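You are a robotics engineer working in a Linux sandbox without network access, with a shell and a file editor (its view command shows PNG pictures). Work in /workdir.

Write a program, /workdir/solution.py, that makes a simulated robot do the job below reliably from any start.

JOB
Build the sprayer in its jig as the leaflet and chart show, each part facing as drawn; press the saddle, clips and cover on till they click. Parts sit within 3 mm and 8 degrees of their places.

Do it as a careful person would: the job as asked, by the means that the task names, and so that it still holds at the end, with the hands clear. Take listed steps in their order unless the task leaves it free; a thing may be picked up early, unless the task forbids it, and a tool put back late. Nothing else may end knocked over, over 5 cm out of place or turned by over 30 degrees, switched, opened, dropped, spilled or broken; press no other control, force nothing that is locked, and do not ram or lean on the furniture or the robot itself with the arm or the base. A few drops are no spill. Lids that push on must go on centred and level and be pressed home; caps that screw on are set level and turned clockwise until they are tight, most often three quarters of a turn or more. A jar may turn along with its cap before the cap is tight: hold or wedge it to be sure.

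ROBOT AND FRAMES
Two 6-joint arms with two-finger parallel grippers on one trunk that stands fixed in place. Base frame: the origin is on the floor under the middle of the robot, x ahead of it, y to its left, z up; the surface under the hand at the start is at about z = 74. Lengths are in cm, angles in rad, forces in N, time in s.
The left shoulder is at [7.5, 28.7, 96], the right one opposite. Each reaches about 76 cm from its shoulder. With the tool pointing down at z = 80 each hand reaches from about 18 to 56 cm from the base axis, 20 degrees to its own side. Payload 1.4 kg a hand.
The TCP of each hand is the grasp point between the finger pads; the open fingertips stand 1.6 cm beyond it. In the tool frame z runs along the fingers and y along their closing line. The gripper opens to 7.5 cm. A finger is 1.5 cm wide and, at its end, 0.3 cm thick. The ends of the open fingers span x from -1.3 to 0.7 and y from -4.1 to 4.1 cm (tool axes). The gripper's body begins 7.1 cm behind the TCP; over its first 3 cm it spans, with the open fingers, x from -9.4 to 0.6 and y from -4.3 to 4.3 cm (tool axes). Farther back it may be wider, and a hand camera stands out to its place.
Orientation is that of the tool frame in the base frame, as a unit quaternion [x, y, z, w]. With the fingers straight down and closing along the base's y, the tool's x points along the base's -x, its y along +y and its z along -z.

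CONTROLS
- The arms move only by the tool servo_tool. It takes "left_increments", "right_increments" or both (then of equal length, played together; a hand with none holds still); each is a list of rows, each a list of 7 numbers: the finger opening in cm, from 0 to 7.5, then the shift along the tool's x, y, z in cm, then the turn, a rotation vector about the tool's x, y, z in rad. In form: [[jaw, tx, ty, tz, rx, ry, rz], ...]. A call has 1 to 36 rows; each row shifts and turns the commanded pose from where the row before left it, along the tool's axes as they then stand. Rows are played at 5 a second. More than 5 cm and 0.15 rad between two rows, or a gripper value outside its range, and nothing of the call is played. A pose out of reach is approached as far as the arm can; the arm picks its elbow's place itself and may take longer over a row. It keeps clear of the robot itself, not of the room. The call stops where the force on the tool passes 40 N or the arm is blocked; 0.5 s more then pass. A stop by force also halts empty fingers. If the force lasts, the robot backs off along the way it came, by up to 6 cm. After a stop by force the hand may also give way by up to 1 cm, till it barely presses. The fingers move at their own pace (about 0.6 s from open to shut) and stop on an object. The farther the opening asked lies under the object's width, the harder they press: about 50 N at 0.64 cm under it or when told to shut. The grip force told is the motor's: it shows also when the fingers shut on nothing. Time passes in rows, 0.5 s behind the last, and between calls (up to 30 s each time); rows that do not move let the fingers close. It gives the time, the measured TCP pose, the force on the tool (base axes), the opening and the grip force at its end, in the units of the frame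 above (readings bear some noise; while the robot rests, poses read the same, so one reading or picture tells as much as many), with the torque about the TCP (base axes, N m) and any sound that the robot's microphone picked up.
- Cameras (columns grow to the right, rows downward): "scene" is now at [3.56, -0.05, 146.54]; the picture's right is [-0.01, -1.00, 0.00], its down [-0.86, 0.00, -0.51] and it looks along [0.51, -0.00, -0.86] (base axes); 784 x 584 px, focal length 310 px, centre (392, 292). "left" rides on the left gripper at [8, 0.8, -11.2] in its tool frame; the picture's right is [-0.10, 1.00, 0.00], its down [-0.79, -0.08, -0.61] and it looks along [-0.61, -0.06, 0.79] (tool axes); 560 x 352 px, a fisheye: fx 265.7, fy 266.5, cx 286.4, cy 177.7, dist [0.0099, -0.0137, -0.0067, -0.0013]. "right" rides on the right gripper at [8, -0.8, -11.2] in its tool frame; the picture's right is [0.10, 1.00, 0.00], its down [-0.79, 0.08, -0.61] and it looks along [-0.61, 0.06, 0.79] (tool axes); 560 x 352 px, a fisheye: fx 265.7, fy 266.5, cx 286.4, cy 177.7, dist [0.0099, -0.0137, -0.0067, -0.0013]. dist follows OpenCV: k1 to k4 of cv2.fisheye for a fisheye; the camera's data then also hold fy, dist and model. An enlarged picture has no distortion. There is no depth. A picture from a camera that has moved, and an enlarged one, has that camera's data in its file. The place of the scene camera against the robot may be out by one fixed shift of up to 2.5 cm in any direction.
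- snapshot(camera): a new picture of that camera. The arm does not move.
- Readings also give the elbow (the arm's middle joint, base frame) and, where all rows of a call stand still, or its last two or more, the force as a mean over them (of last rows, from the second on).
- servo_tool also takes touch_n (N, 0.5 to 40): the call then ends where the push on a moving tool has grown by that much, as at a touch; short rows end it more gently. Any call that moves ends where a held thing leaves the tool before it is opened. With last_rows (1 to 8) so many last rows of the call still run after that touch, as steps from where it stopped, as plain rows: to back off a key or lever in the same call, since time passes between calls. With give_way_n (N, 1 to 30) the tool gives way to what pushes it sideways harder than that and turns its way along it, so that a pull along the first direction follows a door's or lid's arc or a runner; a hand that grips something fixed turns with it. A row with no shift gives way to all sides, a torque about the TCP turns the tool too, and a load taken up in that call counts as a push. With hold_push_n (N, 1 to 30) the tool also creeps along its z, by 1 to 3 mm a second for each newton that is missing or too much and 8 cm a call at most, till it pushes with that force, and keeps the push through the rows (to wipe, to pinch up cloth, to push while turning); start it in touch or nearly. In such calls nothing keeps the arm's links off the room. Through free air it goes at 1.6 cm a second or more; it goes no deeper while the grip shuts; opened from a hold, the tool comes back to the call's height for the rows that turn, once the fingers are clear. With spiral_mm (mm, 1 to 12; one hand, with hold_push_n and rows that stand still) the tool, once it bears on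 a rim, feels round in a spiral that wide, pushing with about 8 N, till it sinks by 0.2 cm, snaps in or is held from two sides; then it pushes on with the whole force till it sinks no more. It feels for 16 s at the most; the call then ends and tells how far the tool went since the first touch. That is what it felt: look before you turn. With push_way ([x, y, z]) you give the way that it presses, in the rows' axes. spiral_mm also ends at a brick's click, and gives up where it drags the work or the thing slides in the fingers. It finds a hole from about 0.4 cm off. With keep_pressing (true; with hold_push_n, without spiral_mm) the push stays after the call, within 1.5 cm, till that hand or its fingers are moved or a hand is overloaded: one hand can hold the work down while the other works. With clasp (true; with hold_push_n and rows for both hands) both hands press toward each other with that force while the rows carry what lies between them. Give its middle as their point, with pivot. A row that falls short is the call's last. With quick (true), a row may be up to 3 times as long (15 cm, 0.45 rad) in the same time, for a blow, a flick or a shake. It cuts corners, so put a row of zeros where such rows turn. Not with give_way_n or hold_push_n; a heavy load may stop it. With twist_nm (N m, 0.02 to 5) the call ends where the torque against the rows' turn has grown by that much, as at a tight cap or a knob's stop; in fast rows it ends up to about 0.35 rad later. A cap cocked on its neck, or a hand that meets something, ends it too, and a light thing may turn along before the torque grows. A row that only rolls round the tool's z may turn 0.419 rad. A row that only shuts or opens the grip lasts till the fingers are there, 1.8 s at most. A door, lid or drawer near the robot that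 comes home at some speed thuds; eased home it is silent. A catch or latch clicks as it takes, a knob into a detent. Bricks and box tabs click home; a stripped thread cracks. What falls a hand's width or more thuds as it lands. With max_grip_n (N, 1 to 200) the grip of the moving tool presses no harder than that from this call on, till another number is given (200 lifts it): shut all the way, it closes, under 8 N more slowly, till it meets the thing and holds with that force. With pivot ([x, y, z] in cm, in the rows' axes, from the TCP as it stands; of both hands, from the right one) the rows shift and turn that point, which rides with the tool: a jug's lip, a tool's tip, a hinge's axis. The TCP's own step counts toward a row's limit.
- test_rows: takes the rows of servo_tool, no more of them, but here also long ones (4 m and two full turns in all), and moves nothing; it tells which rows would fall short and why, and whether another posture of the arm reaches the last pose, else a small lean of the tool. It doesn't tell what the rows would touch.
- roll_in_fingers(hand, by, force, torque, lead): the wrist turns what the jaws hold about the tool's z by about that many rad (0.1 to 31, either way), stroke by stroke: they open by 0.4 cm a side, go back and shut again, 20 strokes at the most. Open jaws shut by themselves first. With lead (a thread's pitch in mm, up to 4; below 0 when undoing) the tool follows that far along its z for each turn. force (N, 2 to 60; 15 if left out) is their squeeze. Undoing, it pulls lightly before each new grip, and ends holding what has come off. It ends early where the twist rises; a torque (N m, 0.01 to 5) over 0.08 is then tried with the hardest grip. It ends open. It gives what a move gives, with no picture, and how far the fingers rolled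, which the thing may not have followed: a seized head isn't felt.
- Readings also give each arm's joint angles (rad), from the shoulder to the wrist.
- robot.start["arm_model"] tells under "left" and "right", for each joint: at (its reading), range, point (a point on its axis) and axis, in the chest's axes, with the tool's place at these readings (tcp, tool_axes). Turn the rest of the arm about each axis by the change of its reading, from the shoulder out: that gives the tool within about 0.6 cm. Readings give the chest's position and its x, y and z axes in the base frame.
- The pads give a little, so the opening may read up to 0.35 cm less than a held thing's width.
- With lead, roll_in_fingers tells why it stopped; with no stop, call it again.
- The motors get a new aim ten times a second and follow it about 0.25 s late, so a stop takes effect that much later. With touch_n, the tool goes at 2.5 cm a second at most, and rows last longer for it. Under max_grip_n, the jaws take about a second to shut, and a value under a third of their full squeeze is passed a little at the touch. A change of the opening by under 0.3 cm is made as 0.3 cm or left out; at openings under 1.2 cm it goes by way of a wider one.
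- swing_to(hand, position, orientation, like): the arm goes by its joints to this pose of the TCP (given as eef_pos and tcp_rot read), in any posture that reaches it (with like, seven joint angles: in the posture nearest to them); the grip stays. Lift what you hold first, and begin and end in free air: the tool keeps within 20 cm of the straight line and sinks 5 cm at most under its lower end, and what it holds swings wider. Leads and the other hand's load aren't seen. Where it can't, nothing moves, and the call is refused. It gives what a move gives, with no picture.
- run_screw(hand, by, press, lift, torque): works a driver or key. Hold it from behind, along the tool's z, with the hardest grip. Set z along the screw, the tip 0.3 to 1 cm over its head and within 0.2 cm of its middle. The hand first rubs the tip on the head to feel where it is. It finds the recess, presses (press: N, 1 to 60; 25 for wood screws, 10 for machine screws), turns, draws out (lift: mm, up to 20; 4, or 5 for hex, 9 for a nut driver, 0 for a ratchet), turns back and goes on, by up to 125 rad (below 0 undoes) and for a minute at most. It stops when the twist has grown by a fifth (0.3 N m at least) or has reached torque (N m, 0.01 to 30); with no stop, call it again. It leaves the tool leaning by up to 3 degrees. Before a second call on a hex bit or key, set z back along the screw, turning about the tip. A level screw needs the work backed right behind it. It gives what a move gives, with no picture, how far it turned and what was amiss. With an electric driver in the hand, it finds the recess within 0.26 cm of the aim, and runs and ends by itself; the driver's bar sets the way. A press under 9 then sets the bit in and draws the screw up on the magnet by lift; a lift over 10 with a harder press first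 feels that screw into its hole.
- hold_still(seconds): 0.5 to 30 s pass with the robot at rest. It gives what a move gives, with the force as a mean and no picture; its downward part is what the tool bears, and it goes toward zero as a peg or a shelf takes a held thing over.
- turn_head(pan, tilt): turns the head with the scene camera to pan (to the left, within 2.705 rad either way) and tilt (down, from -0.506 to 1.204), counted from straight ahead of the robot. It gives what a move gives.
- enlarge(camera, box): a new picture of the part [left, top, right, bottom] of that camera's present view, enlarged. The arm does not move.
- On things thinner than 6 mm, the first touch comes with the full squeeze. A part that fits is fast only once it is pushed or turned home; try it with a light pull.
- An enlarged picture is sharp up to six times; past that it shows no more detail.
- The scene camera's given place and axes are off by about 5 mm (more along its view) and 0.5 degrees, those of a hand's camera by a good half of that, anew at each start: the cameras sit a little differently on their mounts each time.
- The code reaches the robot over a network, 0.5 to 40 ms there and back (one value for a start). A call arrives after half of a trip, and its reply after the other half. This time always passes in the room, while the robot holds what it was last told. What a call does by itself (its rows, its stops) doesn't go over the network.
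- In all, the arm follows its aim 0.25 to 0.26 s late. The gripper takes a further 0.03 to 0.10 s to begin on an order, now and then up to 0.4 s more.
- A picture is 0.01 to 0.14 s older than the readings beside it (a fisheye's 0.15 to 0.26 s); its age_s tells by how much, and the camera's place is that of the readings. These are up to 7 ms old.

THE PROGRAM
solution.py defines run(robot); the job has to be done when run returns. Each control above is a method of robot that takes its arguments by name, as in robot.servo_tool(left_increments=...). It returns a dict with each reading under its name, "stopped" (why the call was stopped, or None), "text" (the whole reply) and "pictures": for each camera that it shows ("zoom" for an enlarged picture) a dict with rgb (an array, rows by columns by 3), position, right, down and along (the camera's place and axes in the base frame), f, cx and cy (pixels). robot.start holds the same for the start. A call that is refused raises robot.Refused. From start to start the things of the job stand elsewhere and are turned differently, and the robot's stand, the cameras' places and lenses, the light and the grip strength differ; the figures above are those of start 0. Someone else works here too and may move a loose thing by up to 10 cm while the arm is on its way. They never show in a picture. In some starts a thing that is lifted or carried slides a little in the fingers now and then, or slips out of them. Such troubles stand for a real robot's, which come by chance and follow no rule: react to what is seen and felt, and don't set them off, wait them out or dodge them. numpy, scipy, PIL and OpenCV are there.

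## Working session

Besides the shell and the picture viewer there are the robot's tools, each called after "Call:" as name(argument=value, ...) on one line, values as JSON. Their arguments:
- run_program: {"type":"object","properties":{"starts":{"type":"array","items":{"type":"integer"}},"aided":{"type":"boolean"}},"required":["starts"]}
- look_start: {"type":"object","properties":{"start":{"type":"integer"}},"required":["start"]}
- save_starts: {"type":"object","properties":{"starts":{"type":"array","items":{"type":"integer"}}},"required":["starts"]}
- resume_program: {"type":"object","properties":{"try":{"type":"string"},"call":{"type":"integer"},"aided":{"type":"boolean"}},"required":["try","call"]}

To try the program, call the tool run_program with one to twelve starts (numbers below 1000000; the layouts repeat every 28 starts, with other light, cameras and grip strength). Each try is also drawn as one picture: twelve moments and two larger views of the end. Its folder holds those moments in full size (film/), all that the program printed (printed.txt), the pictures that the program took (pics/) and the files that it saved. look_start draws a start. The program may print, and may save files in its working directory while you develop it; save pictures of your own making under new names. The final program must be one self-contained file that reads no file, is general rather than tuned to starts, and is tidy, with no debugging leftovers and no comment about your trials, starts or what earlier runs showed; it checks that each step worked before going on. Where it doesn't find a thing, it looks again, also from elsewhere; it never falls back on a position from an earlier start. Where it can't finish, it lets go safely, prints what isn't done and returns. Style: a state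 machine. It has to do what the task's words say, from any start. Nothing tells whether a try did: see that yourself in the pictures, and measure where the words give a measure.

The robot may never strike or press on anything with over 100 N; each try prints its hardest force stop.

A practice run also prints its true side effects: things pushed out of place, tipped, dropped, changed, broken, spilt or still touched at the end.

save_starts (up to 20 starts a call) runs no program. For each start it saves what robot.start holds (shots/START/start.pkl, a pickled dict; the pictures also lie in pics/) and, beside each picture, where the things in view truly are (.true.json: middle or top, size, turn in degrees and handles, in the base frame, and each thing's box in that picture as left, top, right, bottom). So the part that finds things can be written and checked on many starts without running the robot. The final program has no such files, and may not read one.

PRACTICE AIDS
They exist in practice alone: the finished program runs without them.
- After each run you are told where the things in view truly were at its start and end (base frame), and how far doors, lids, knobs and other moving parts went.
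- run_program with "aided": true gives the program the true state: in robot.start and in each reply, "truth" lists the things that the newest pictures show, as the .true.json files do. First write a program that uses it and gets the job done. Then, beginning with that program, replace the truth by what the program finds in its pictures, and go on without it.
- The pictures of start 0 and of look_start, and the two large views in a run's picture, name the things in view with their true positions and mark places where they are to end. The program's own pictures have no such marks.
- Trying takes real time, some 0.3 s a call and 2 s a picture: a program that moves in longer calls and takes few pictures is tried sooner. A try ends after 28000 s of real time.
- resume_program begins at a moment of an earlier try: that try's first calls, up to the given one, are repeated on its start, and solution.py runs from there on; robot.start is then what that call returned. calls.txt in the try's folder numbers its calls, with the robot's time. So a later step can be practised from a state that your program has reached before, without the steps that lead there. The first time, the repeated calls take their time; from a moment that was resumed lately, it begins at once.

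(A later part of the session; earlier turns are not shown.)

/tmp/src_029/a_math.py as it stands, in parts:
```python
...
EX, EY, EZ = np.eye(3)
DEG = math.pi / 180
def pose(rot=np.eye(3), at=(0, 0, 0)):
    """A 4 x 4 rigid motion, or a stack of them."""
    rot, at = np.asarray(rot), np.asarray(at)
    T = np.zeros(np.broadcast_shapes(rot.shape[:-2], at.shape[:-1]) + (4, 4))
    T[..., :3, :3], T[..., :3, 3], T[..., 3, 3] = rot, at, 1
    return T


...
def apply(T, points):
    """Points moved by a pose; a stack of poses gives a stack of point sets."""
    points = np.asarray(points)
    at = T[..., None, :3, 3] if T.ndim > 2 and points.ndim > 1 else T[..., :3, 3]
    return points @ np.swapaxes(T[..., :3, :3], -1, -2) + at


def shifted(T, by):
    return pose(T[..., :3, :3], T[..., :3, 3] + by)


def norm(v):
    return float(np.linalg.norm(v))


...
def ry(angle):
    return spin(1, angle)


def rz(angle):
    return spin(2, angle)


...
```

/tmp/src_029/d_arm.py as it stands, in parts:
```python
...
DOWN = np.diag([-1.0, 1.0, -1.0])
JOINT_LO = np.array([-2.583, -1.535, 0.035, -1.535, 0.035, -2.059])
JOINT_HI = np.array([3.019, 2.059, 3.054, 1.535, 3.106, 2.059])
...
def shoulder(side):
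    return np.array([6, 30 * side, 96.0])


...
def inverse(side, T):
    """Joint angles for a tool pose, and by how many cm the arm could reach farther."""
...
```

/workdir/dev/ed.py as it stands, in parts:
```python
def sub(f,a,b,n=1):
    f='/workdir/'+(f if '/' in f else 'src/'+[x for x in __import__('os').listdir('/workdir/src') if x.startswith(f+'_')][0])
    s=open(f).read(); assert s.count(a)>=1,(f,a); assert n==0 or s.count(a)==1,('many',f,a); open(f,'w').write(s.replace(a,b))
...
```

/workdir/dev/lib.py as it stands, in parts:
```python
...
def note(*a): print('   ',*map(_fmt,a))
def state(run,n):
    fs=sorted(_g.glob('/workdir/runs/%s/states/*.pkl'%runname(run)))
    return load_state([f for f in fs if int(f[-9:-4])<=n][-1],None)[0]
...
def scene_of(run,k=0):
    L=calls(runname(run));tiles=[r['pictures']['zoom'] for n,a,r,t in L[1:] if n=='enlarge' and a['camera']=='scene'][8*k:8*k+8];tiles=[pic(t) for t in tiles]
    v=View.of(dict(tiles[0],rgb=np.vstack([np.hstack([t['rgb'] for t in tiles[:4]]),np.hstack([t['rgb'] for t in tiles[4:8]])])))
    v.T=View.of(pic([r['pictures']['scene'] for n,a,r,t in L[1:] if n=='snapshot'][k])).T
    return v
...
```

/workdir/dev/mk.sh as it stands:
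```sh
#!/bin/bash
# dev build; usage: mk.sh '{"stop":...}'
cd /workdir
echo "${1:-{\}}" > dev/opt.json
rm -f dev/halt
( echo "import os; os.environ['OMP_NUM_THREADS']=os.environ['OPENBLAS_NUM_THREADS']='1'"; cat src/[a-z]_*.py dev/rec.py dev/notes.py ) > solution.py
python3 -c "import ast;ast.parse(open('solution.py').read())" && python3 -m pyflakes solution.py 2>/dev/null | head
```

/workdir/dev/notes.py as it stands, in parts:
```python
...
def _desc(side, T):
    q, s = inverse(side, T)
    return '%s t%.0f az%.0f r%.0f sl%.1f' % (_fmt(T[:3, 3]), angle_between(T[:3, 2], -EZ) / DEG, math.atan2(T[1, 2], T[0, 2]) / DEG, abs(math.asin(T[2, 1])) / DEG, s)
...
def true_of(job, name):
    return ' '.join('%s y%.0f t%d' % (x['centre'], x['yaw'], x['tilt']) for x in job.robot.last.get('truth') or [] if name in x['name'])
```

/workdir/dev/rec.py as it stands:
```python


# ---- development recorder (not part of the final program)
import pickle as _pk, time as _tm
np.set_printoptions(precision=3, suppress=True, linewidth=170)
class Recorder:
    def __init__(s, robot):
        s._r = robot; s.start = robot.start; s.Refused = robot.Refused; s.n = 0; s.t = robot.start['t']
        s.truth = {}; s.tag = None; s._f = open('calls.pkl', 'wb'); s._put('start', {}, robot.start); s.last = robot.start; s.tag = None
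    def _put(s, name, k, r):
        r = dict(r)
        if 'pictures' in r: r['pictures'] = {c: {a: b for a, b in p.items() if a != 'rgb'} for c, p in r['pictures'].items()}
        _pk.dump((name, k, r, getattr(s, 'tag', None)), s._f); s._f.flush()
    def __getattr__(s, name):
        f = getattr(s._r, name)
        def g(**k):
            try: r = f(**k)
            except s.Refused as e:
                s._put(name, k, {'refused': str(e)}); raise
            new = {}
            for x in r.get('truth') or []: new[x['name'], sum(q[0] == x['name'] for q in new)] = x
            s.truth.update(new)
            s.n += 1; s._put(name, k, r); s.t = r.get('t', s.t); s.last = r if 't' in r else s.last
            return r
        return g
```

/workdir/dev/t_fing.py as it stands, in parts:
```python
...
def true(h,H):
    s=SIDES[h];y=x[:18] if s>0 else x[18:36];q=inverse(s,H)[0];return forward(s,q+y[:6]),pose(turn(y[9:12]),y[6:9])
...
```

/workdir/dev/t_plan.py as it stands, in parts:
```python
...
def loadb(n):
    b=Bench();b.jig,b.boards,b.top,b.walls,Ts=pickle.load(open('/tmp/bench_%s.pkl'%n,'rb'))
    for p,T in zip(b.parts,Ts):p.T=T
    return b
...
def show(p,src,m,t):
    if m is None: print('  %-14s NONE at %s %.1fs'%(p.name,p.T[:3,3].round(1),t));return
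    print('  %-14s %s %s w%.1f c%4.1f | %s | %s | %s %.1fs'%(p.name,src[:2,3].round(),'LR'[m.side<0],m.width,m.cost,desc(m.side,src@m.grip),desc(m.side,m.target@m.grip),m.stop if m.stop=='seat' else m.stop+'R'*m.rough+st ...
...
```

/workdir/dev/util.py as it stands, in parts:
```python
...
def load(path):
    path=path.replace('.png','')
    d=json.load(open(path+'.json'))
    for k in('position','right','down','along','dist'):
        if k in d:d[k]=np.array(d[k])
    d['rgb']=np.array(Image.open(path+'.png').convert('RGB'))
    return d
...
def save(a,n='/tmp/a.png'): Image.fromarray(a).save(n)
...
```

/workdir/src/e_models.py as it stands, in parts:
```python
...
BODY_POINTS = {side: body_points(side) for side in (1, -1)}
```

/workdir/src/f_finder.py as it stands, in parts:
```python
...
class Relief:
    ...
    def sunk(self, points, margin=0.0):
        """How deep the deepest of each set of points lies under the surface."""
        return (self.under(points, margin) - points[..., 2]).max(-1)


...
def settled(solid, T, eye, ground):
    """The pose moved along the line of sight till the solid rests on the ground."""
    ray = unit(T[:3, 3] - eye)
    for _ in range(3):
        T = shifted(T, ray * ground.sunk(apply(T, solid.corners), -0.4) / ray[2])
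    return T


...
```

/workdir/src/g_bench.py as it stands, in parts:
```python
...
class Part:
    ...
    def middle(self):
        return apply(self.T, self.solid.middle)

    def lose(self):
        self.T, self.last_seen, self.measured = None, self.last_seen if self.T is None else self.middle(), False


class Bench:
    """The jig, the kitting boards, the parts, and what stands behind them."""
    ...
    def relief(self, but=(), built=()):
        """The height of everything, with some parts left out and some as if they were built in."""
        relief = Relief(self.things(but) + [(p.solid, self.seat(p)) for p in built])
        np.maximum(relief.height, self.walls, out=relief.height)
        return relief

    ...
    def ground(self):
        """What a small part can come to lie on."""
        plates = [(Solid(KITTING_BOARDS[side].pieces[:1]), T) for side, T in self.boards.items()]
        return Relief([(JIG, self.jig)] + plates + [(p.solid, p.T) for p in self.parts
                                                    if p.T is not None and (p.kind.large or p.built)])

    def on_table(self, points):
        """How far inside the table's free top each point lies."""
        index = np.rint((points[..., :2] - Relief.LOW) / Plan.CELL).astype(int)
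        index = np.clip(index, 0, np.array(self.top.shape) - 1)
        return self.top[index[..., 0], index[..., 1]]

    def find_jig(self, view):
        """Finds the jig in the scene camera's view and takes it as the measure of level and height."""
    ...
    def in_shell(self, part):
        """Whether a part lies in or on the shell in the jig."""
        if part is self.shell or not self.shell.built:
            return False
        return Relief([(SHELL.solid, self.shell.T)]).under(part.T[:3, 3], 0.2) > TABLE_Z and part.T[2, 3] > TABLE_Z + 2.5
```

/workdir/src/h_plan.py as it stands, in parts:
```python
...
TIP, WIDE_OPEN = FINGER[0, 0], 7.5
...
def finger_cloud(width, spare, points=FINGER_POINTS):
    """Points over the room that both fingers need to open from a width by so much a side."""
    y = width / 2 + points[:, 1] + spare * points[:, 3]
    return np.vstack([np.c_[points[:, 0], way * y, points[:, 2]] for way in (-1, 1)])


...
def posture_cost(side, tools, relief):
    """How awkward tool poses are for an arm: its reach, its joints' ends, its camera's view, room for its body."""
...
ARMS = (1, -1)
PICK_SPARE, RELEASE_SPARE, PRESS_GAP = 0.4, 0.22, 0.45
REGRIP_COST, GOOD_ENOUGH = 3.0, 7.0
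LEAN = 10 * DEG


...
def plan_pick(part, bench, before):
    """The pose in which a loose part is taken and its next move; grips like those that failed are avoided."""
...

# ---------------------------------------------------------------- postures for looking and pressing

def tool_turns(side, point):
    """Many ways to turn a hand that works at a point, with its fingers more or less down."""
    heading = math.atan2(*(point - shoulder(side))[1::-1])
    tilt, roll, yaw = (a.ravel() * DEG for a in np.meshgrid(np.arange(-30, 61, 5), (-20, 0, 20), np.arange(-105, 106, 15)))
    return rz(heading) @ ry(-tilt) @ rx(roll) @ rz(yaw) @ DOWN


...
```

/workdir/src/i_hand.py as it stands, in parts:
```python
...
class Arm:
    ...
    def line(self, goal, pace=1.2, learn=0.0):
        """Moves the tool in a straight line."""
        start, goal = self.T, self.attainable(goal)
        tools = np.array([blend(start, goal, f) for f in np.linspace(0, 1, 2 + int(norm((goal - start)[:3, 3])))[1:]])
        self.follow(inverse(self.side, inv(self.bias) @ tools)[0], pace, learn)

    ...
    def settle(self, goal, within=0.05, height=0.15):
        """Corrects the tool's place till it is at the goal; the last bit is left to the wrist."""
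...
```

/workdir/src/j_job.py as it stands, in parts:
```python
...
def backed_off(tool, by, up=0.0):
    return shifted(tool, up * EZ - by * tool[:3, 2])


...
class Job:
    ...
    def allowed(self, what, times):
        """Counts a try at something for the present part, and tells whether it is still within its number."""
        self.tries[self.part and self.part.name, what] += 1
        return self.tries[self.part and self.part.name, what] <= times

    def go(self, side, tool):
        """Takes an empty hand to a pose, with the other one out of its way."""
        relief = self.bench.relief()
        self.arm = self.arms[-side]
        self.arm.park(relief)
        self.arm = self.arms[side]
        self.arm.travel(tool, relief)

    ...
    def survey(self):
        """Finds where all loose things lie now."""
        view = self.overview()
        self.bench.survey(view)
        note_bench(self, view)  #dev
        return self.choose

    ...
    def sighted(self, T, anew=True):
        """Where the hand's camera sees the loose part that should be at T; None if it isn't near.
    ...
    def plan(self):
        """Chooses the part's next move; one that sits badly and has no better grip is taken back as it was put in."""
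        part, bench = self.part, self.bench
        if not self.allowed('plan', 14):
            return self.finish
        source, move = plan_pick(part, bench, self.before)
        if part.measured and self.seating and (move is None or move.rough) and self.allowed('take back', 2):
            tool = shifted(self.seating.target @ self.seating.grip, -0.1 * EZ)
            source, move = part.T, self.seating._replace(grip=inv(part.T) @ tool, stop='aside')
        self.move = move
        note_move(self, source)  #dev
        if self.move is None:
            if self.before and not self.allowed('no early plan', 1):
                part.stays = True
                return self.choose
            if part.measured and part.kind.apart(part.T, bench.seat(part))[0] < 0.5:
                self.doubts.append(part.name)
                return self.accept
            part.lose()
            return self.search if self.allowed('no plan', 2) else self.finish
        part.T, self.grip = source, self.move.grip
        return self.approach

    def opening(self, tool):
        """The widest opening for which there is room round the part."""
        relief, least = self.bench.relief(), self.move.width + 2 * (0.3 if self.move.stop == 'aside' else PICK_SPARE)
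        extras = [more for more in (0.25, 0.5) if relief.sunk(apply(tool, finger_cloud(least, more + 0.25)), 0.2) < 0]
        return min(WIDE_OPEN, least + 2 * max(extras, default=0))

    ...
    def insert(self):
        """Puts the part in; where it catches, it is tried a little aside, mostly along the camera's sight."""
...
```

```bash
cd /workdir; grep -vE "^ +([0-9]+ (held|base|placed)|step|align|  step)" runs/025_start16/log.txt | cut -c1-170 | head -42; ls shots/16 shots/16/pics; python3 - <<'E'
import json,glob
for f in glob.glob('/workdir/shots/16/pics/*scene*.true.json'):
    d=json.load(open(f))
    d=d if isinstance(d,list) else d.get('things',d)
    for x in d: print(x['name'],x.get('centre') or x.get('middle'),x.get('yaw'),x.get('tilt'))
E
```

```text
0 t=0 real=0 set_up 
    cal left 6 6
    cal right 7 13
    calibration [0.03 -0.01 0.01 -0.03 0.01 -0.01 0.01 -0.28 0.14 0.00 -0.00 -0.00] [-0.02 -0.00 0.01 0.05 0.03 -0.03 0.34 -0.08 0.10 0.00 0.00 -0.00 -1.53 -1.94 -0.02] [
    survey: jig [60.27 -4.73] boards [1, -1] missing ['water pump']
39 t=72 real=101 choose 
39 t=72 real=109 plan near cell clip
    R w1.9 c1.2 [55.81 -7.93 77.23] t21 az90 r0 sl3.0 -> [42.01 -2.02 76.23] t21 az120 r0 sl8.0 table ROUGH
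39 t=72 real=111 approach near cell clip
    41 sight 0.55 [-0.008 -0.036 0.070] [-0.00 0.40 0.30]  s-0.7%
    43 sight 0.41 [-0.03 0.13 0.01] [-0.10 0.80 -0.00]  s-0.4%
    reach [-0.076 0.005 0.010] [0.50 0.80 0.10]
45 t=106 real=131 grasp near cell clip
    gap 1.59 1.90 F [-5.90 -1.40 0.80]
48 t=109 real=136 carry near cell clip
49 t=112 real=138 put_down near cell clip
    down [-0.27 -0.05 -0.23 -0.01 0.01 -0.00] [-2.40 -0.60 1.70]
52 t=115 real=142 release near cell clip
    released 2.68 [0.004 0.004 -0.025]
    TRUTH near cell clip [-18.32 -37.64 -2.42] yaw 33 tilt 90
56 t=121 real=146 relocate near cell clip
    57 sight 0.53 [0.02 -0.07 -0.11] [-0.50 0.50 0.20]  s-1.1%
57 t=121 real=148 choose near cell clip
57 t=121 real=150 plan lower shell
    L w1.5 c7.7 [65.63 28.87 77.10] t55 az-1 r0 sl11.0 -> [59.27 -3.72 78.75] t52 az-1 r0 sl4.7 seat
57 t=121 real=150 approach lower shell
    60 sight 0.55 [0.19 -0.15 -0.07] [0.50 -0.20 0.10]  s0.0%
    62 sight 0.53 [0.016 -0.079 -0.016] [-0.10 0.00 -0.10]  s0.0%
    reach [-0.028 0.047 -0.028] [-1.80 0.50 -0.10]
65 t=138 real=165 grasp lower shell
    gap 1.40 1.51 F [-0.90 0.00 0.80]
68 t=142 real=169 carry lower shell
69 t=146 real=172 align lower shell
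87 t=165 real=195 insert lower shell
    inserted rise 0.00 [-0.057 -0.056 0.028]
91 t=170 real=204 release lower shell
    released 2.29 [-0.04 0.01 -0.25]
    TRUTH shell [60.8, -3.1, 77.3] -90.00 0
95 t=177 real=209 check lower shell
    CHECK lower shell 0.06 0.11
98 t=182 real=216 accept lower shell
    TRUTH shell [60.8, -3.1, 77.3] -90.00 0
shots/16:
pics
start.pkl

shots/16/pics:
000_left.json
000_left.png
000_left.true.json
000_right.json
000_right.png
000_right.true.json
000_scene.json
000_scene.png
000_scene.true.json
lower shell [66.3, 29.5, 75.8] -90.0 2
pump motor [50.4, 41.5, 75.8] -112.0 13
water pump [73.4, 6.8, 75.9] 41.0 19
inline filter [44.6, 47.7, 74.9] 67.0 0
inlet valve [52.6, 20.1, 75.8] -110.0 0
lamp board [45.7, 30.0, 76.4] -90.0 0
brass jet [69.1, 14.9, 74.8] 54.0 0
battery cell [43.9, -12.7, 74.9] -115.0 0
control board [48.3, -28.8, 76.1] -90.0 0
charging board [50.9, -35.0, 76.1] -90.0 0
trigger switch [54.8, -34.4, 75.1] 115.0 0
motor saddle [44.4, 7.8, 74.6] 128.0 90
cell clip [49.1, -54.1, 74.6] 102.0 90
cell clip [56.4, -6.3, 75.6] -88.0 90
vented cover [66.3, -34.0, 75.3] -90.0 0
kitting board [48.3, -33.5, 75.0] -90.0 0
```

```bash
cd /workdir; ls runs/025_start16/ov | head -5; python3 - <<'E'
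from PIL import Image
im=Image.open('/workdir/runs/025_start16/ov/00039_survey.jpg');print(im.size)
im.resize((1300,int(1300*im.size[1]/im.size[0]))).save('/tmp/a.png')
E
```

```text
00039_survey.jpg
00041_sight.jpg
00043_sight.jpg
00048_held.jpg
00050_held.jpg
(1882, 701)
```

View /tmp/a.png

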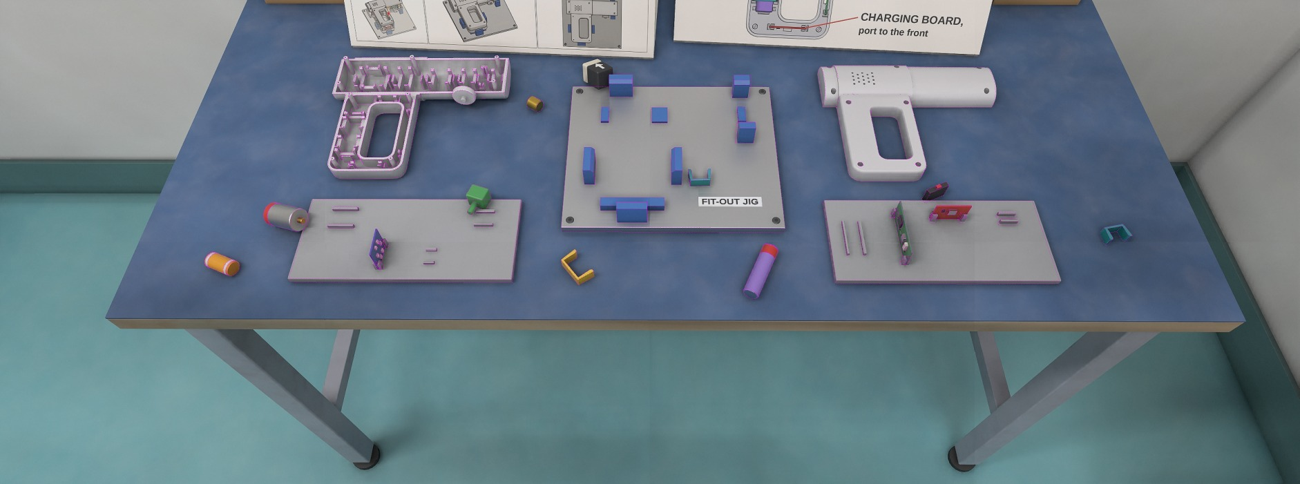

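```bash
cd /workdir; cat src/d_arm.py; cat > dev/t_16.py <<'E'
from t_plan import *
j=state('025_start16',39);b0=j.bench
b=Bench();v=scene_of('025_start16');b.find_jig(v);b.jig=b0.jig
t=time.time();b.survey(v);print(time.time()-t)
p=b.parts[1];print(p.T)
pickle.dump((b.jig,b.boards,b.top,b.walls,[p.T for p in b.parts]),open('/tmp/bench_16x.pkl','wb'))
print(j.arms[1].offsets)
E
cd dev; python3 t_16.py
```

```text
# ---------------------------------------------------------------- arm kinematics

SIDES = {'left': 1, 'right': -1}
DOWN = np.diag([-1.0, 1.0, -1.0])
JOINT_LO = np.array([-2.583, -1.535, 0.035, -1.535, 0.035, -2.059])
JOINT_HI = np.array([3.019, 2.059, 3.054, 1.535, 3.106, 2.059])
UPPER_ARM, FOREARM, CRANK = 26.4, math.hypot(24.5, 6), math.atan2(6, 24.5)
LEAST_BEND = 0.12
WRIST_TO_TCP = np.array([-4.4, 0, -16.63])


def shoulder(side):
    return np.array([6, 30 * side, 96.0])


def chain(side, q):
    """The tool's pose, and a point on and the direction of each joint's axis."""
    q = np.asarray(q)
    rot = rz(-side * q[..., 0])
    points = [shoulder(side) + 0 * rot[..., 0], shoulder(side) + 2 * rot[..., 0]]
    axes = [-side * rot[..., 2]] + [rot[..., 1]] * 3
    for angle, link in ((q[..., 1], (0, 0, UPPER_ARM)), (q[..., 2] - np.pi / 2, (24.5, 0, 6)),
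                        (q[..., 3] - np.pi / 2, (0, 0, -7.4))):
        rot = rot @ ry(angle)
        points.append(points[-1] + rot @ link)
    axes.append(side * rot[..., 0])
    rot = rot @ rx(side * (q[..., 4] - np.pi / 2)) @ rz(side * q[..., 5])
    T = pose(rot @ DOWN, points[-1] + rot @ WRIST_TO_TCP)
    return T, np.stack(points + points[-1:], -2), np.stack(axes + [side * rot[..., 2]], -2)


def forward(side, q):
    return chain(side, q)[0]


def jacobian(side, q, point):
    """The twist about a point that each joint gives the tool."""
    _, points, axes = chain(side, q)
    return np.r_[np.cross(axes, point - points).T, axes.T]


def inverse(side, T):
    """Joint angles for a tool pose, and by how many cm the arm could reach farther."""
    rot = T[..., :3, :3] @ DOWN
    x, y, z = np.moveaxis(T[..., :3, 3] - rot @ WRIST_TO_TCP - shoulder(side), -1, 0)
    heading = np.arctan2(y, x)
    local = rz(-heading) @ rot
    pitch = np.arctan2(local[..., 0, 2], local[..., 2, 2])
    out, up = np.hypot(x, y) - 2 + 7.4 * np.sin(pitch), z + 7.4 * np.cos(pitch)
    span = np.hypot(out, up)
    bend = np.arccos(np.clip((span ** 2 - UPPER_ARM ** 2 - FOREARM ** 2) / (2 * UPPER_ARM * FOREARM),
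                             -1, math.cos(LEAST_BEND)))
    lean = np.arctan2(out, up) - np.arctan2(FOREARM * np.sin(bend), UPPER_ARM + FOREARM * np.cos(bend))
    q = np.stack([-side * heading, lean, bend + CRANK, pitch + np.pi - lean - bend - CRANK,
                  np.pi / 2 - side * np.arcsin(np.clip(local[..., 1, 2], -1, 1)),
                  side * np.arctan2(local[..., 1, 0], local[..., 1, 1])], -1)
    return q, UPPER_ARM + FOREARM - span


def sag(side, q):
    """By how much the links hang under the motors' angles; it is the shoulder that gives under the arm's weight."""
    lever = np.linalg.norm((apply(forward(side, q), (-3, 0, -12)) - shoulder(side))[..., :2], axis=-1)
    return np.multiply.outer(lever - 40, (0, 2.3e-4, 0, 0, 0, 0))


def reachable(side, T):
    q, slack = inverse(side, T)
    return (slack > 0.8) & (np.minimum(q - JOINT_LO, JOINT_HI - q).min(-1) > 0.035)
23.814835786819458
[[-0.58  -0.735  0.352 73.729]
 [ 0.784 -0.621 -0.006  4.685]
 [ 0.223  0.272  0.936 75.267]
 [ 0.     0.     0.     1.   ]]
[ 0.034 -0.009  0.012 -0.025  0.014 -0.007]
```

```bash
cd /workdir/dev; cat > t_16b.py <<'E'
from t_plan import *
b=loadb('16x');p=b.parts[1];kind=p.kind;rel=b.relief([p]);mid=p.middle();print(mid,norm(mid-shoulder(1)))
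side=1
heading=math.atan2(*(mid-shoulder(side))[1::-1])
for roll in (0,25,45,60,-25,-45,-60,90,-90,115,-115):
  out=[]
  for tilt in (50,55,60,65,70,80):
    rot=rz(heading)@ry(-tilt*DEG)@rz(roll*DEG)@DOWN
    T=pose(rot,mid+0.3*EZ-rot[:,2]*1.0)
    q,s=inverse(side,T);m=np.minimum(q-JOINT_LO,JOINT_HI-q).min()
    out.append('t%d s%.1f m%.2f b%.1f'%(tilt,s,m,rel.sunk(apply(T,BODY_POINTS[side]),0.3)))
  print(roll,' | '.join(out))
t=time.time();src,m=plan_pick(p,b,b.parts[:1]);show(p,src,m,time.time()-t)
E
python3 t_16b.py
```

```text
[73.928  4.852 75.196] 75.36216098713079
0 t50 s-2.5 m0.33 b-1.7 | t55 s-0.9 m0.33 b-0.3 | t60 s0.5 m0.48 b1.2 | t65 s1.7 m0.62 b2.7 | t70 s2.6 m0.64 b4.2 | t80 s3.6 m0.61 b7.0
25 t50 s-2.2 m0.33 b1.1 | t55 s-0.7 m0.33 b2.6 | t60 s0.6 m0.52 b4.0 | t65 s1.8 m0.62 b5.5 | t70 s2.6 m0.63 b6.9 | t80 s3.5 m0.59 b9.7
45 t50 s-1.8 m0.33 b0.7 | t55 s-0.3 m0.33 b2.4 | t60 s0.9 m0.57 b3.6 | t65 s2.0 m0.62 b5.0 | t70 s2.7 m0.62 b6.4 | t80 s3.4 m0.57 b8.9
60 t50 s-1.2 m0.33 b-2.8 | t55 s0.1 m0.34 b-1.6 | t60 s1.3 m0.58 b0.3 | t65 s2.2 m0.61 b1.5 | t70 s2.8 m0.61 b2.8 | t80 s3.3 m0.54 b5.5
-25 t50 s-2.2 m0.33 b-2.2 | t55 s-0.7 m0.33 b-1.0 | t60 s0.6 m0.52 b0.4 | t65 s1.8 m0.62 b1.9 | t70 s2.6 m0.63 b3.3 | t80 s3.5 m0.59 b6.1
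-45 t50 s-1.8 m0.33 b-2.9 | t55 s-0.3 m0.33 b-2.1 | t60 s0.9 m0.57 b-1.2 | t65 s2.0 m0.62 b0.0 | t70 s2.7 m0.62 b1.4 | t80 s3.4 m0.57 b4.0
-60 t50 s-1.2 m0.33 b-2.4 | t55 s0.1 m0.34 b-1.6 | t60 s1.3 m0.58 b-0.9 | t65 s2.2 m0.61 b-0.1 | t70 s2.8 m0.61 b0.7 | t80 s3.3 m0.54 b2.2
90 t50 s0.0 m0.33 b-2.2 | t55 s1.1 m0.53 b-1.4 | t60 s2.0 m0.53 b-0.6 | t65 s2.7 m0.52 b0.2 | t70 s3.0 m0.52 b1.0 | t80 s2.9 m0.48 b2.6
-90 t50 s0.0 m0.33 b-1.5 | t55 s1.1 m0.53 b-1.0 | t60 s2.0 m0.53 b-0.4 | t65 s2.7 m0.52 b0.2 | t70 s3.0 m0.52 b1.0 | t80 s2.9 m0.48 b3.3
115 t50 s1.1 m0.10 b1.0 | t55 s2.0 m0.09 b1.8 | t60 s2.7 m0.09 b2.7 | t65 s3.1 m0.08 b3.4 | t70 s3.2 m0.08 b4.1 | t80 s2.6 m0.06 b5.6
-115 t50 s1.1 m0.10 b0.9 | t55 s2.0 m0.09 b1.7 | t60 s2.7 m0.09 b2.5 | t65 s3.1 m0.08 b3.4 | t70 s3.2 m0.08 b4.3 | t80 s2.6 m0.06 b6.0
  water pump     NONE at [73.7  4.7 75.3] 1.5s
```

```bash
cd /workdir; cat src/f_finder.py
```

```text
# ---------------------------------------------------------------- height maps

class Relief:
    """The height of some things over a grid in the base frame."""
    CELL = 0.1
    LOW, HIGH = np.array([10.0, -80.0]), np.array([95.0, 80.0])

    def __init__(self, things=()):
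        self.height = np.full(np.round((self.HIGH - self.LOW) / self.CELL).astype(int), TABLE_Z, np.float32)
        self.grown = {}
        for solid, T in things:
            for piece in solid.pieces:
                self.add(piece, T)

    def add(self, piece, T):
        corners = apply(T, piece.corners)
        low, high = self.cells(corners.min(0)), self.cells(corners.max(0)) + 1
        x, y = ((np.arange(low[i], high[i]) * self.CELL + self.LOW[i]).astype(np.float32) for i in (0, 1))
        normals = piece.normals @ T[:3, :3].T
        top, bottom = corners[:, 2].max(), -1e3
        for (a, b, c), d in zip(normals.tolist(), (piece.offsets + normals @ T[:3, 3] + 0.02).tolist()):
            level = (d - a * x[:, None] - b * y) / (c if abs(c) > 1e-3 else math.copysign(1e-3, c))
            top, bottom = (top, np.maximum(bottom, level)) if math.copysign(1, c) < 0 else (np.minimum(top, level), bottom)
        patch = self.height[low[0]:high[0], low[1]:high[1]]
        np.maximum(patch, np.where(top >= bottom, top, 0), out=patch)

    def cells(self, points):
        index = np.rint((points[..., :2] - self.LOW) / self.CELL).astype(int)
        return np.clip(index, 0, np.array(self.height.shape) - 1)

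    def under(self, points, margin=0.0):
        """The greatest height within a margin of each point; the least, for a margin below zero."""
        if margin and margin not in self.grown:
            side = 2 * round(abs(margin) / self.CELL) + 1
            shape = cv2.getStructuringElement(cv2.MORPH_ELLIPSE if side < 16 else cv2.MORPH_RECT, (side, side))
            self.grown[margin] = (cv2.dilate if margin > 0 else cv2.erode)(self.height, shape)
        index = self.cells(points)
        return self.grown.get(margin, self.height)[index[..., 0], index[..., 1]]

    def sunk(self, points, margin=0.0):
        """How deep the deepest of each set of points lies under the surface."""
        return (self.under(points, margin) - points[..., 2]).max(-1)


# ---------------------------------------------------------------- finding the large things

class Plan:
    """A view redrawn as a map of the table's top."""
    CELL = 0.4

    def __init__(self, view, level=TABLE_Z + 0.8):
        self.x, self.y = (np.arange(Relief.LOW[i], Relief.HIGH[i], self.CELL) for i in (0, 1))
        self.view, self.level = view, level
        points = np.stack([*np.meshgrid(self.x, self.y, indexing='ij'), np.full((len(self.x), len(self.y)), level)], -1)
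        small = view.whole(5.5)
        pixels = small.project(points)
        self.seen = small.shows(pixels, 0)
        self.colours = small.colours(pixels)
        u, v = chroma(self.colours)
        self.table = self.seen & (likeness(self.colours, PAINT['table']) > 0.3) & (v > 0.12)
        self.plain = (self.seen & (np.hypot(u, v) < 0.22) & (self.colours.mean(2) > 0.16)).astype(np.float32)

    def cells(self, points):
        return (points[..., :2] - Relief.LOW) / self.CELL

    def cover(self, mask, solid, T, value=1):
        """Paints what a thing hides of the map."""
        for piece in solid.pieces:
            flat = self.cells(self.view.on_level(self.view.project(apply(T, piece.corners)), self.level))
            cv2.fillConvexPoly(mask, cv2.convexHull(np.rint(flat[:, ::-1] * 8).astype(np.int32)), value, shift=3)
        return mask

    def guesses(self, solid, z, yaws, taken, count):
        """The poses, best first, in which a solid's outline fits a plain patch that is not yet taken."""
        half = math.ceil(np.linalg.norm(solid.corners[:, :2], axis=1).max() / self.CELL) + 5
        evidence = np.where(taken, 0, np.where(self.table, -1, self.plain)).astype(np.float32)
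        body = np.where(taken, -1, evidence).astype(np.float32)
        upright = np.zeros((2 * half + 1, 2 * half + 1), np.float32)
        for piece in solid.pieces:
            flat = np.rint((piece.corners[:, 1::-1] / self.CELL + half) * 8).astype(np.int32)
            cv2.fillConvexPoly(upright, cv2.convexHull(flat), 1, shift=3)
        found = []
        for yaw in yaws:
            inside = cv2.warpAffine(upright, cv2.getRotationMatrix2D((half, half), yaw / DEG, 1), upright.shape)
            border = cv2.dilate(inside, np.ones((7, 7))) - inside
            score = (cv2.filter2D(body, -1, inside / inside.sum()) - cv2.filter2D(evidence, -1, border / border.sum()))
            for _ in range(2):
                i, j = np.unravel_index(score.argmax(), score.shape)
                found.append((score[i, j], pose(rz(yaw), (self.x[i], self.y[j], z))))
                score[max(0, i - 20):i + 20, max(0, j - 20):j + 20] = -9
        chosen = []
        for score, T in sorted(found, key=lambda f: -f[0]):
            if score > 0.6 and all(norm(T[:3, 3] - S[:3, 3]) > 4 or T[:3, 0] @ S[:3, 0] < 0.95 for S in chosen):
                chosen.append(T)
        return chosen[:count]

    def find(self, solid, z, yaws, taken, others, info):
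        """Fits, best first, of a large thing that lies on the table."""
        fits = []
        for T in self.guesses(solid, z, yaws, taken, 4):
            view = self.view.around(apply(T, solid.middle), solid.radius + 3)
            view.others = others
            rough = fit_pose(solid, T, [view], info, reach=0.8, search=2.5, most=350)
            fits.append(fit_pose(solid, rough.T, [view], info, reach=0.3, mean=T, most=500))
        return sorted(fits, key=lambda fit: -fit.score)


# ---------------------------------------------------------------- finding the small parts

def spots(view, paint, where):
    """The places, clearest first, at which a view of about 10 pixels a cm shows a patch of this paint."""
    mask = (likeness(view.smooth(0.8), paint) > 0.55).astype(np.float32)
    share = cv2.GaussianBlur(mask, (0, 0), 4.5) + 0.2 * cv2.GaussianBlur(mask, (0, 0), 12)
    rows, columns = np.nonzero((share > 0.2) & (share == cv2.dilate(share, np.ones((15, 15)))))
    order = np.argsort(-share[rows, columns])
    points = view.on_level(np.c_[columns, rows][order], TABLE_Z + 1.3)
    return points[where(points)]


class Patch:
    """A small picture of a place, and how much better than the background each paint explains it."""

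    def __init__(self, kind, view, point, span=2.0):
        self.kind, self.solid = kind, kind.solid
        self.view = view = view.around(point, span * kind.reach + 0.3, 88)
        self.rays = view.rays(view.pixels())
        _, behind, _ = cast(view.others, view.T[:3, 3], self.rays.reshape(-1, 3))
        behind, colours = behind.reshape(88, 88), view.smooth(0.4)
        explained = np.zeros((88, 88), np.float32)
        for paint in np.unique(behind):
            explained[behind == paint] = likeness(colours[behind == paint], paint)
        self.likes = {paint: likeness(colours, paint).astype(np.float32)
                      for paint in set(self.solid.paints) - {PAINT['any']}}
        self.gains = {paint: np.log((0.08 + like) / (0.08 + 0.8 * explained)) for paint, like in self.likes.items()}
        self.spare = self.likes[kind.paint] * (1 - explained)
        self.likes[kind.paint] *= 1 - 0.5 * explained

    def paints(self, T, rays):
        return cast([(self.solid, T)], self.view.T[:3, 3], rays.reshape(-1, 3))[1].reshape(rays.shape[:2])

    def slide(self, T):
        """The evidence for a pose when it is shifted to where it fits best, and the shifted pose."""
        middle = self.view.on_level(np.full(2, 43.5), T[2, 3])
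        paints = self.paints(pose(T[:3, :3], middle), self.rays[22:66, 22:66])
        score = sum(cv2.matchTemplate(gain, (paints == paint).astype(np.float32), cv2.TM_CCORR)
                    for paint, gain in self.gains.items())
        row, column = np.unravel_index(score.argmax(), score.shape)
        return score[row, column], pose(T[:3, :3], self.view.on_level(np.array([column, row]) + 21.5, T[2, 3]))

    def judge(self, T):
        """The evidence for a pose, and from 0 to 1 how well the colours fit with none left over round it."""
        paints = self.paints(T, self.rays)
        masks = {paint: paints == paint for paint in self.likes if (paints == paint).any()}
        if not masks:
            return 0.0, 0.0
        inside = (paints > 0).astype(np.uint8)
        border = cv2.dilate(inside, np.ones((13, 13))) > cv2.dilate(inside, np.ones((3, 3)))
        share = np.average([self.likes[paint][mask].mean() for paint, mask in masks.items()],
                           weights=[mask.sum() ** 0.7 for mask in masks.values()])
        return (sum(self.gains[paint][mask].sum() for paint, mask in masks.items()),
                share * max(0.0, 1 - 1.5 * self.spare[border].mean()))

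    def likely_poses(self, ground, count):
        """The best few poses that differ clearly, each also leaned where that helps."""
        floor = ground.under(self.view.on_level(np.full(2, 43.5), TABLE_Z + 1.5))
        trials = [self.slide(shifted(T, floor * EZ)) for T in self.kind.ways_to_lie()]
        trials.sort(key=lambda trial: -trial[0] * (1 + 0.04 * (trial[1][2, 2] > 0.7)))
        chosen = []
        for score, T in trials:
            if len(chosen) < count and score > max(30, 0.65 * trials[0][0]):
                if all(self.kind.apart(T, other)[1] > 0.7 for _, other in chosen):
                    chosen.append((score, T))
        for score, T in chosen:
            leaned = T
            for angle in (0.35, 0.2, 0.2):
                turned = [self.slide(pose(turn(way * angle * axis) @ leaned[:3, :3], T[:3, 3]))
                          for axis in np.eye(3) for way in (-1, 1)]
                score, leaned = max(turned + [(score, leaned)], key=lambda trial: trial[0])
            yield [T, leaned] if self.kind.levelled(leaned)[1] > 0.1 else [T]


def settled(solid, T, eye, ground):
    """The pose moved along the line of sight till the solid rests on the ground."""
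    ray = unit(T[:3, 3] - eye)
    for _ in range(3):
        T = shifted(T, ray * ground.sunk(apply(T, solid.corners), -0.4) / ray[2])
    return T


Sighting = namedtuple('Sighting', 'quality T')
FLIPS = pose([np.eye(3), rz(np.pi), rx(np.pi), ry(np.pi)])


def resting_fit(kind, T, view, ground, height_error, search=0.0):
    """The part's pose near T, lying flat unless it clearly leans, and how well its edges fit."""
    solid, eye = kind.solid, view.T[:3, 3]
    T = settled(solid, T, eye, ground)
    free = fit_pose(solid, T, [view], spread((0.6, 0.6, 0.2 + height_error), 0.2), 0.35, search=search, most=300)
    T, lean = kind.levelled(free.T)
    if lean > 0.3:
        return free
    flat = fit_pose(solid, settled(solid, T, eye, ground), [view],
                    spread((0.4, 0.4, height_error), (0.006, 0.006, 0.2)), 0.2, most=300)
    return flat if flat.score > free.score - 0.07 or lean < 0.06 else free


def faced(kind, T, views):
    """The pose T; for the jet, turned end for end if the views show its nose at the other end."""
    if kind is not JET:
        return T
    patches, rated = [Patch(kind, view, T[:3, 3], 1.3) for view in views], []
    for start in (T, T @ FLIPS[1]):
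        fit = fit_pose(kind.solid, start, views, spread(0.15, 0.03), 0.35, search=0.3)
        rated.append(fit.count * (fit.score - 0.35) + sum(patch.judge(fit.T)[0] for patch in patches) / 140)
    note('faced', rated[0] - rated[1])  #dev
    return T @ FLIPS[1] if rated[1] > rated[0] + 0.4 else T


def sight(kind, view, point, ground, height_error, expected=None):
    """The best explanation of what lies at a point as a part of this kind; in doubt it lies upright, or as expected.

    A part is only expected in a near view, where its edges tell more than its colours.
    """
    close, edge_share = view.around(point, 2 * kind.reach + 1), 0.4 if expected is None else 0.8
    fits = [] if expected is None else [resting_fit(kind, expected, close, ground, height_error, 0.8)]
    for rank, poses in enumerate(Patch(kind, view, point).likely_poses(ground, 8)):
        fits += [resting_fit(kind, T, close, ground, height_error) for T in poses]
        if rank > 1 and max(fit.score for fit in fits) > max(0.5, edge_share):
            break
    if not fits:
        return Sighting(0.0, None)
    best = max(fits, key=lambda fit: fit.score)
    fits += [best._replace(T=best.T @ flip) for flip in FLIPS[1:] if kind.thin]
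    patch = Patch(kind, view, best.T[:3, 3], 1.3)
    rated = []
    for fit in fits:
        evidence, agreement = patch.judge(fit.T)
        bias = (1 + 0.04 * (fit.T[2, 2] > 0.7)) * (1 - 0.03 * (kind.levelled(fit.T)[1] > 0.1))
        bias *= 1 + 0.08 * (expected is not None and kind.apart(fit.T, expected)[1] < 0.3)
        rated.append((max(evidence, 0) * (1 - edge_share * (1 - fit.score)) * bias, Sighting(fit.score * agreement, fit.T)))
    return max(rated, key=lambda entry: entry[0])[1]


def find_parts(kinds, view, ground, where, known, ghosts, slots):
    """The best sighting for each of these kinds, no two in one place; None where there is none.

    ghosts are the kinds and places of sightings that did not hold up; the like of them counts for less.
    slots are the poses in which the kitting boards can hold some kinds; these are looked at, too.
    """
    sightings, small = [], view.whole(10.5)
    for kind in dict.fromkeys(kinds):
        points = spots(small, kind.paint, where)[:40]
        ranked = sorted(((Patch(kind, view, point).spare[32:56, 32:56].mean(), point) for point in points),
                        key=lambda entry: -entry[0])
        tried, seen = [], []
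        if kind in slots and view.shows(view.project(slots[kind][:3, 3]), 30):
            quality, T = sight(kind, view, slots[kind][:3, 3], ground, 0.05, slots[kind])
            seen.append(Sighting(quality * (1 + 0.5 * (kind.apart(T, slots[kind])[0] < 0.8)), T))
        for spare, point in ranked:
            if spare > 0.02 and len(tried) < 7 and all(norm(point - p) > 0.6 * kind.solid.radius for p in tried):
                tried.append(point)
                seen.append(sight(kind, view, point, ground, 0.05))
        for quality, T in seen:
            refuted = sum(other is kind and norm(place - T[:3, 3]) < 1.5 for other, place in ghosts) if quality else 0
            sightings.append((kind, Sighting(quality * 0.6 ** refuted, T)))
    found, taken = [None] * len(kinds), list(known)
    for kind, (quality, T) in sorted(sightings, key=lambda s: -s[1].quality):
        free = [i for i, other in enumerate(kinds) if other is kind and found[i] is None]
        if free and quality > 0.15 and not any(overlap(kind.solid, T, *other) for other in taken):
            found[free[0]] = Sighting(quality, T)
            taken.append((kind.solid, T))
    return found


def overlap(a, A, b, B):
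    """Whether two small solids would be in one place."""
    def inside(solid, T, other, S):
        points = apply(inv(S) @ T, np.vstack([solid.middles, (solid.corners + solid.middle) / 2]))
        return (((points > other.lo - 0.1) & (points < other.hi + 0.1)).all(1)).mean() > 0.25
    return inside(a, A, b, B) or inside(b, B, a, A)
```

```bash
cd /workdir/dev; cat > t_16b.py <<'E'
from t_plan import *
b=loadb('16x');p=b.parts[1];kind=p.kind;rel=b.relief([p])
eye=(b.jig@state('025_start16',39).bench.scene_camera)[:3,3] if 0 else np.array([3.5,0,146.5])
p.T=settled(p.solid,p.T,eye,b.ground());mid=p.middle();print(p.T[:3,3],mid,norm(mid-shoulder(1)))
side=1
heading=math.atan2(*(mid-shoulder(side))[1::-1])
for roll in (0,-25,-35,-45,-60,45,60):
  out=[]
  for tilt in (50,55,58,61,64,67):
    rot=rz(heading)@ry(-tilt*DEG)@rz(roll*DEG)@DOWN
    T=pose(rot,mid+0.1*EZ-rot[:,2]*1.1)
    q,s=inverse(side,T);m=np.minimum(q-JOINT_LO,JOINT_HI-q).min()
    w=np.ptp(apply(p.T,kind.body.corners)@rot[:,1])
    out.append('t%d s%.1f b%.1f f%.1f w%.1f'%(tilt,s,rel.sunk(apply(T,BODY_POINTS[side]),0.5),rel.sunk(apply(T,finger_cloud(w,.4))),w))
  print(roll,' | '.join(out))
t=time.time();src,m=plan_pick(p,b,b.parts[:1]);show(p,src,m,time.time()-t)
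E
python3 t_16b.py
```

```text
[73.026  4.638 75.98 ] [73.225  4.805 75.909] 74.54917763076946
0 t50 s-1.7 b-2.3 f1.7 w4.6 | t55 s-0.1 b-0.9 f1.8 w4.6 | t58 s0.7 b0.1 f1.9 w4.6 | t61 s1.5 b1.0 f1.9 w4.6 | t64 s2.2 b1.9 f2.0 w4.6 | t67 s2.9 b2.8 f2.0 w4.6
-25 t50 s-1.5 b-2.8 f3.2 w5.0 | t55 s0.0 b-1.5 f3.3 w5.0 | t58 s0.9 b-0.7 f3.3 w5.0 | t61 s1.7 b0.2 f3.3 w5.0 | t64 s2.3 b1.1 f3.4 w5.0 | t67 s2.9 b1.9 f3.4 w5.0
-35 t50 s-1.3 b-3.3 f3.2 w4.8 | t55 s0.2 b-2.1 f3.3 w4.9 | t58 s1.0 b-1.4 f3.4 w4.9 | t61 s1.8 b-0.6 f3.4 w4.9 | t64 s2.4 b0.2 f3.5 w4.9 | t67 s3.0 b1.1 f3.5 w5.0
-45 t50 s-1.0 b-3.5 f3.0 w4.6 | t55 s0.5 b-2.7 f3.0 w4.6 | t58 s1.2 b-2.2 f3.1 w4.6 | t61 s2.0 b-1.5 f3.2 w4.7 | t64 s2.6 b-0.8 f3.2 w4.7 | t67 s3.1 b-0.0 f3.3 w4.7
-60 t50 s-0.5 b-3.0 f3.0 w4.1 | t55 s0.9 b-2.2 f3.0 w4.0 | t58 s1.6 b-1.7 f3.1 w4.0 | t61 s2.3 b-1.3 f3.1 w4.0 | t64 s2.8 b-0.8 f3.2 w4.1 | t67 s3.3 b-0.3 f3.3 w4.1
45 t50 s-1.0 b0.6 f0.8 w5.0 | t55 s0.5 b1.8 f0.9 w5.0 | t58 s1.2 b2.5 f0.9 w5.0 | t61 s2.0 b3.3 f1.1 w5.0 | t64 s2.6 b4.2 f1.1 w5.0 | t67 s3.1 b5.0 f1.2 w5.0
60 t50 s-0.5 b-2.7 f1.3 w4.6 | t55 s0.9 b-1.5 f1.4 w4.7 | t58 s1.6 b-0.8 f1.4 w4.7 | t61 s2.3 b-0.0 f1.5 w4.7 | t64 s2.8 b0.7 f1.5 w4.7 | t67 s3.3 b1.5 f1.6 w4.7
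  water pump     NONE at [73.   4.6 76. ] 1.9s
```

```bash
cd /workdir/dev; cat ed.py; cat > /tmp/e.py <<'E'
import sys;sys.path.insert(0,'/workdir/dev')
from ed import *
sub('f','''    if lean > 0.3:
        return free
''','''    if lean > 0.3:
        sunk = ground.sunk(apply(free.T, solid.corners), -0.4) > 0.3
        return free._replace(T=settled(solid, free.T, eye, ground)) if sunk else free
''')
sub('h','''# ---------------------------------------------------------------- postures for looking and pressing''','''# ---------------------------------------------------------------- postures for looking, pressing and sweeping''')
open('/workdir/src/h_plan.py','a').write('''

def plan_sweep(part, bench):
    """An arm and the two poses between which its fingertips sweep a part that no grip reaches to a better place."""
    relief, around, middle = bench.relief(), bench.relief([part]), part.middle()
    corners, fingers = apply(part.T, part.solid.corners), finger_cloud(PRESS_GAP, 0)
    options = [(np.inf, None)]
    for side, way in itertools.product(ARMS, rz(np.arange(24) * np.pi / 12)[:, :, 0]):
        path = np.linspace(0, SWEEP, 13)[:, None] * way
        if around.sunk(corners + path[:, None], -0.4).max() > 0.4 or bench.on_table(middle + path[-1]) < 2:
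            continue
        rots = tool_turns(side, middle)
        for behind in np.arange(0, part.kind.reach + 0.6, 0.5):
            tools = pose(rots, middle - behind * way - TIP * rots[:, :, 2])
            tools = tools[inverse(side, shifted(tools, 2 * EZ))[1] > 0]
            lift = np.maximum(0, relief.sunk(apply(tools, fingers), 0.1))
            tools = shifted(tools, lift[:, None] * EZ)
            cost = 2 * lift + 0.5 * norm(middle + path[-1] - shoulder(side)) + posture_cost(side, tools, relief)
            cost += 5 * np.maximum(0, tools[:, 2, 3] + TIP * tools[:, 2, 2] - corners[:, 2].max() + 0.5)
            for k in np.argsort(cost)[:min(3, np.isfinite(cost).sum())]:
                swept = shifted(tools[k], path)
                if around.sunk(apply(swept, fingers), 0.1).max() < 0:
                    options.append((cost[k] + posture_cost(side, swept, around).mean(), (side, swept[0], swept[-1])))
    return min(options, key=lambda option: option[0])[1]
''')
sub('h','''LEAN = 10 * DEG
''','''LEAN, SWEEP = 10 * DEG, 6.0
''')
E
python3 /tmp/e.py; grep -n "def shifted" -A6 ../src/a_math.py; cat > t_16b.py <<'E'
from t_plan import *
b=loadb('16x');p=b.parts[1];kind=p.kind;rel=b.relief([p])
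p.T=settled(p.solid,p.T,np.array([3.5,0,146.5]),b.ground());mid=p.middle();print(mid)
t=time.time();r=plan_sweep(p,b);print(time.time()-t)
if r:
    print(r[0],_desc(r[0],r[1]),_desc(r[0],r[2]),apply(r[1],(0,0,TIP)))
    p.T=shifted(p.T,(r[2]-r[1])[:3,3]);src,m=plan_pick(p,b,b.parts[:1]);show(p,src,m,0)
E
sed -i 's/^from t_plan import \*/from t_plan import *\nfrom lib import _desc/' t_16b.py; python3 t_16b.py
```

```text
def sub(f,a,b,n=1):
    f='/workdir/'+(f if '/' in f else 'src/'+[x for x in __import__('os').listdir('/workdir/src') if x.startswith(f+'_')][0])
    s=open(f).read(); assert s.count(a)>=1,(f,a); assert n==0 or s.count(a)==1,('many',f,a); open(f,'w').write(s.replace(a,b))
def between(f,a,b,new):
    f='/workdir/'+(f if '/' in f else 'src/'+[x for x in __import__('os').listdir('/workdir/src') if x.startswith(f+'_')][0])
    s=open(f).read(); i=s.index(a); j=s.index(b,i) if b else len(s); open(f,'w').write(s[:i]+new+s[j:])
45:def shifted(T, by):
46-    return pose(T[..., :3, :3], T[..., :3, 3] + by)
47-
48-
49-def norm(v):
50-    return float(np.linalg.norm(v))
51-
[73.225  4.805 75.909]
0.3347005844116211
1 [73.46 3.60 78.13] t62 az-43 r60 sl2.1 [70.46 8.79 78.13] t62 az-43 r60 sl6.5 [74.475  2.64  77.386]
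  water pump     [70. 10.] L w4.6 c 6.4 | t54 az -45 r 0 sl 2.8 | t54 az -45 r 0 sl23.1 | tableR[43. -2.] 0.0s
```

```bash
cd /workdir/dev; cat > /tmp/e.py <<'E'
import sys;sys.path.insert(0,'/workdir/dev')
from ed import *
sub('j','''        if self.move is None:
            if self.before''','''        if self.move is None:
            if not part.kind.large and not bench.in_shell(part) and self.allowed('sweep', 4) and plan_sweep(part, bench):
                return self.sweep
            if self.before''')
sub('j','''    def opening(self, tool):''','''    def sweep(self):
        """Draws a part that no grip reaches toward an arm, with the fingertips bearing on it."""
        part, bench = self.part, self.bench
        side, start, _ = plan_sweep(part, bench)
        self.arms[side].jaw = 4.0
        self.go(side, backed_off(start, 3.0, 1.5))
        seen = self.sighted(part.T)
        part.T = part.T if seen is None else seen
        found = seen is not None and plan_sweep(part, bench)
        if found:
            side, start, end = found
            note('sweep', _desc(side, start), _desc(side, end))  #dev
            self.arms[side].jaw = PRESS_GAP
            self.go(side, shifted(start, 1.5 * EZ))
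            self.arm.settle(shifted(start, 1.0 * EZ), 0.15, 0.3)
            for goal in (shifted(start, -0.6 * EZ), shifted(end, -0.8 * EZ), shifted(end, 3 * EZ)):
                self.arm.line(goal, 0.7)
                note('  at', (self.arm.T - goal)[:3, 3], self.arm.force, true_of(self, part.name))  #dev
        part.lose()
        return self.search

    def opening(self, tool):''')
E
python3 /tmp/e.py; ./mk.sh '{"stop":"water pump"}'
```

```text
(no output)
```

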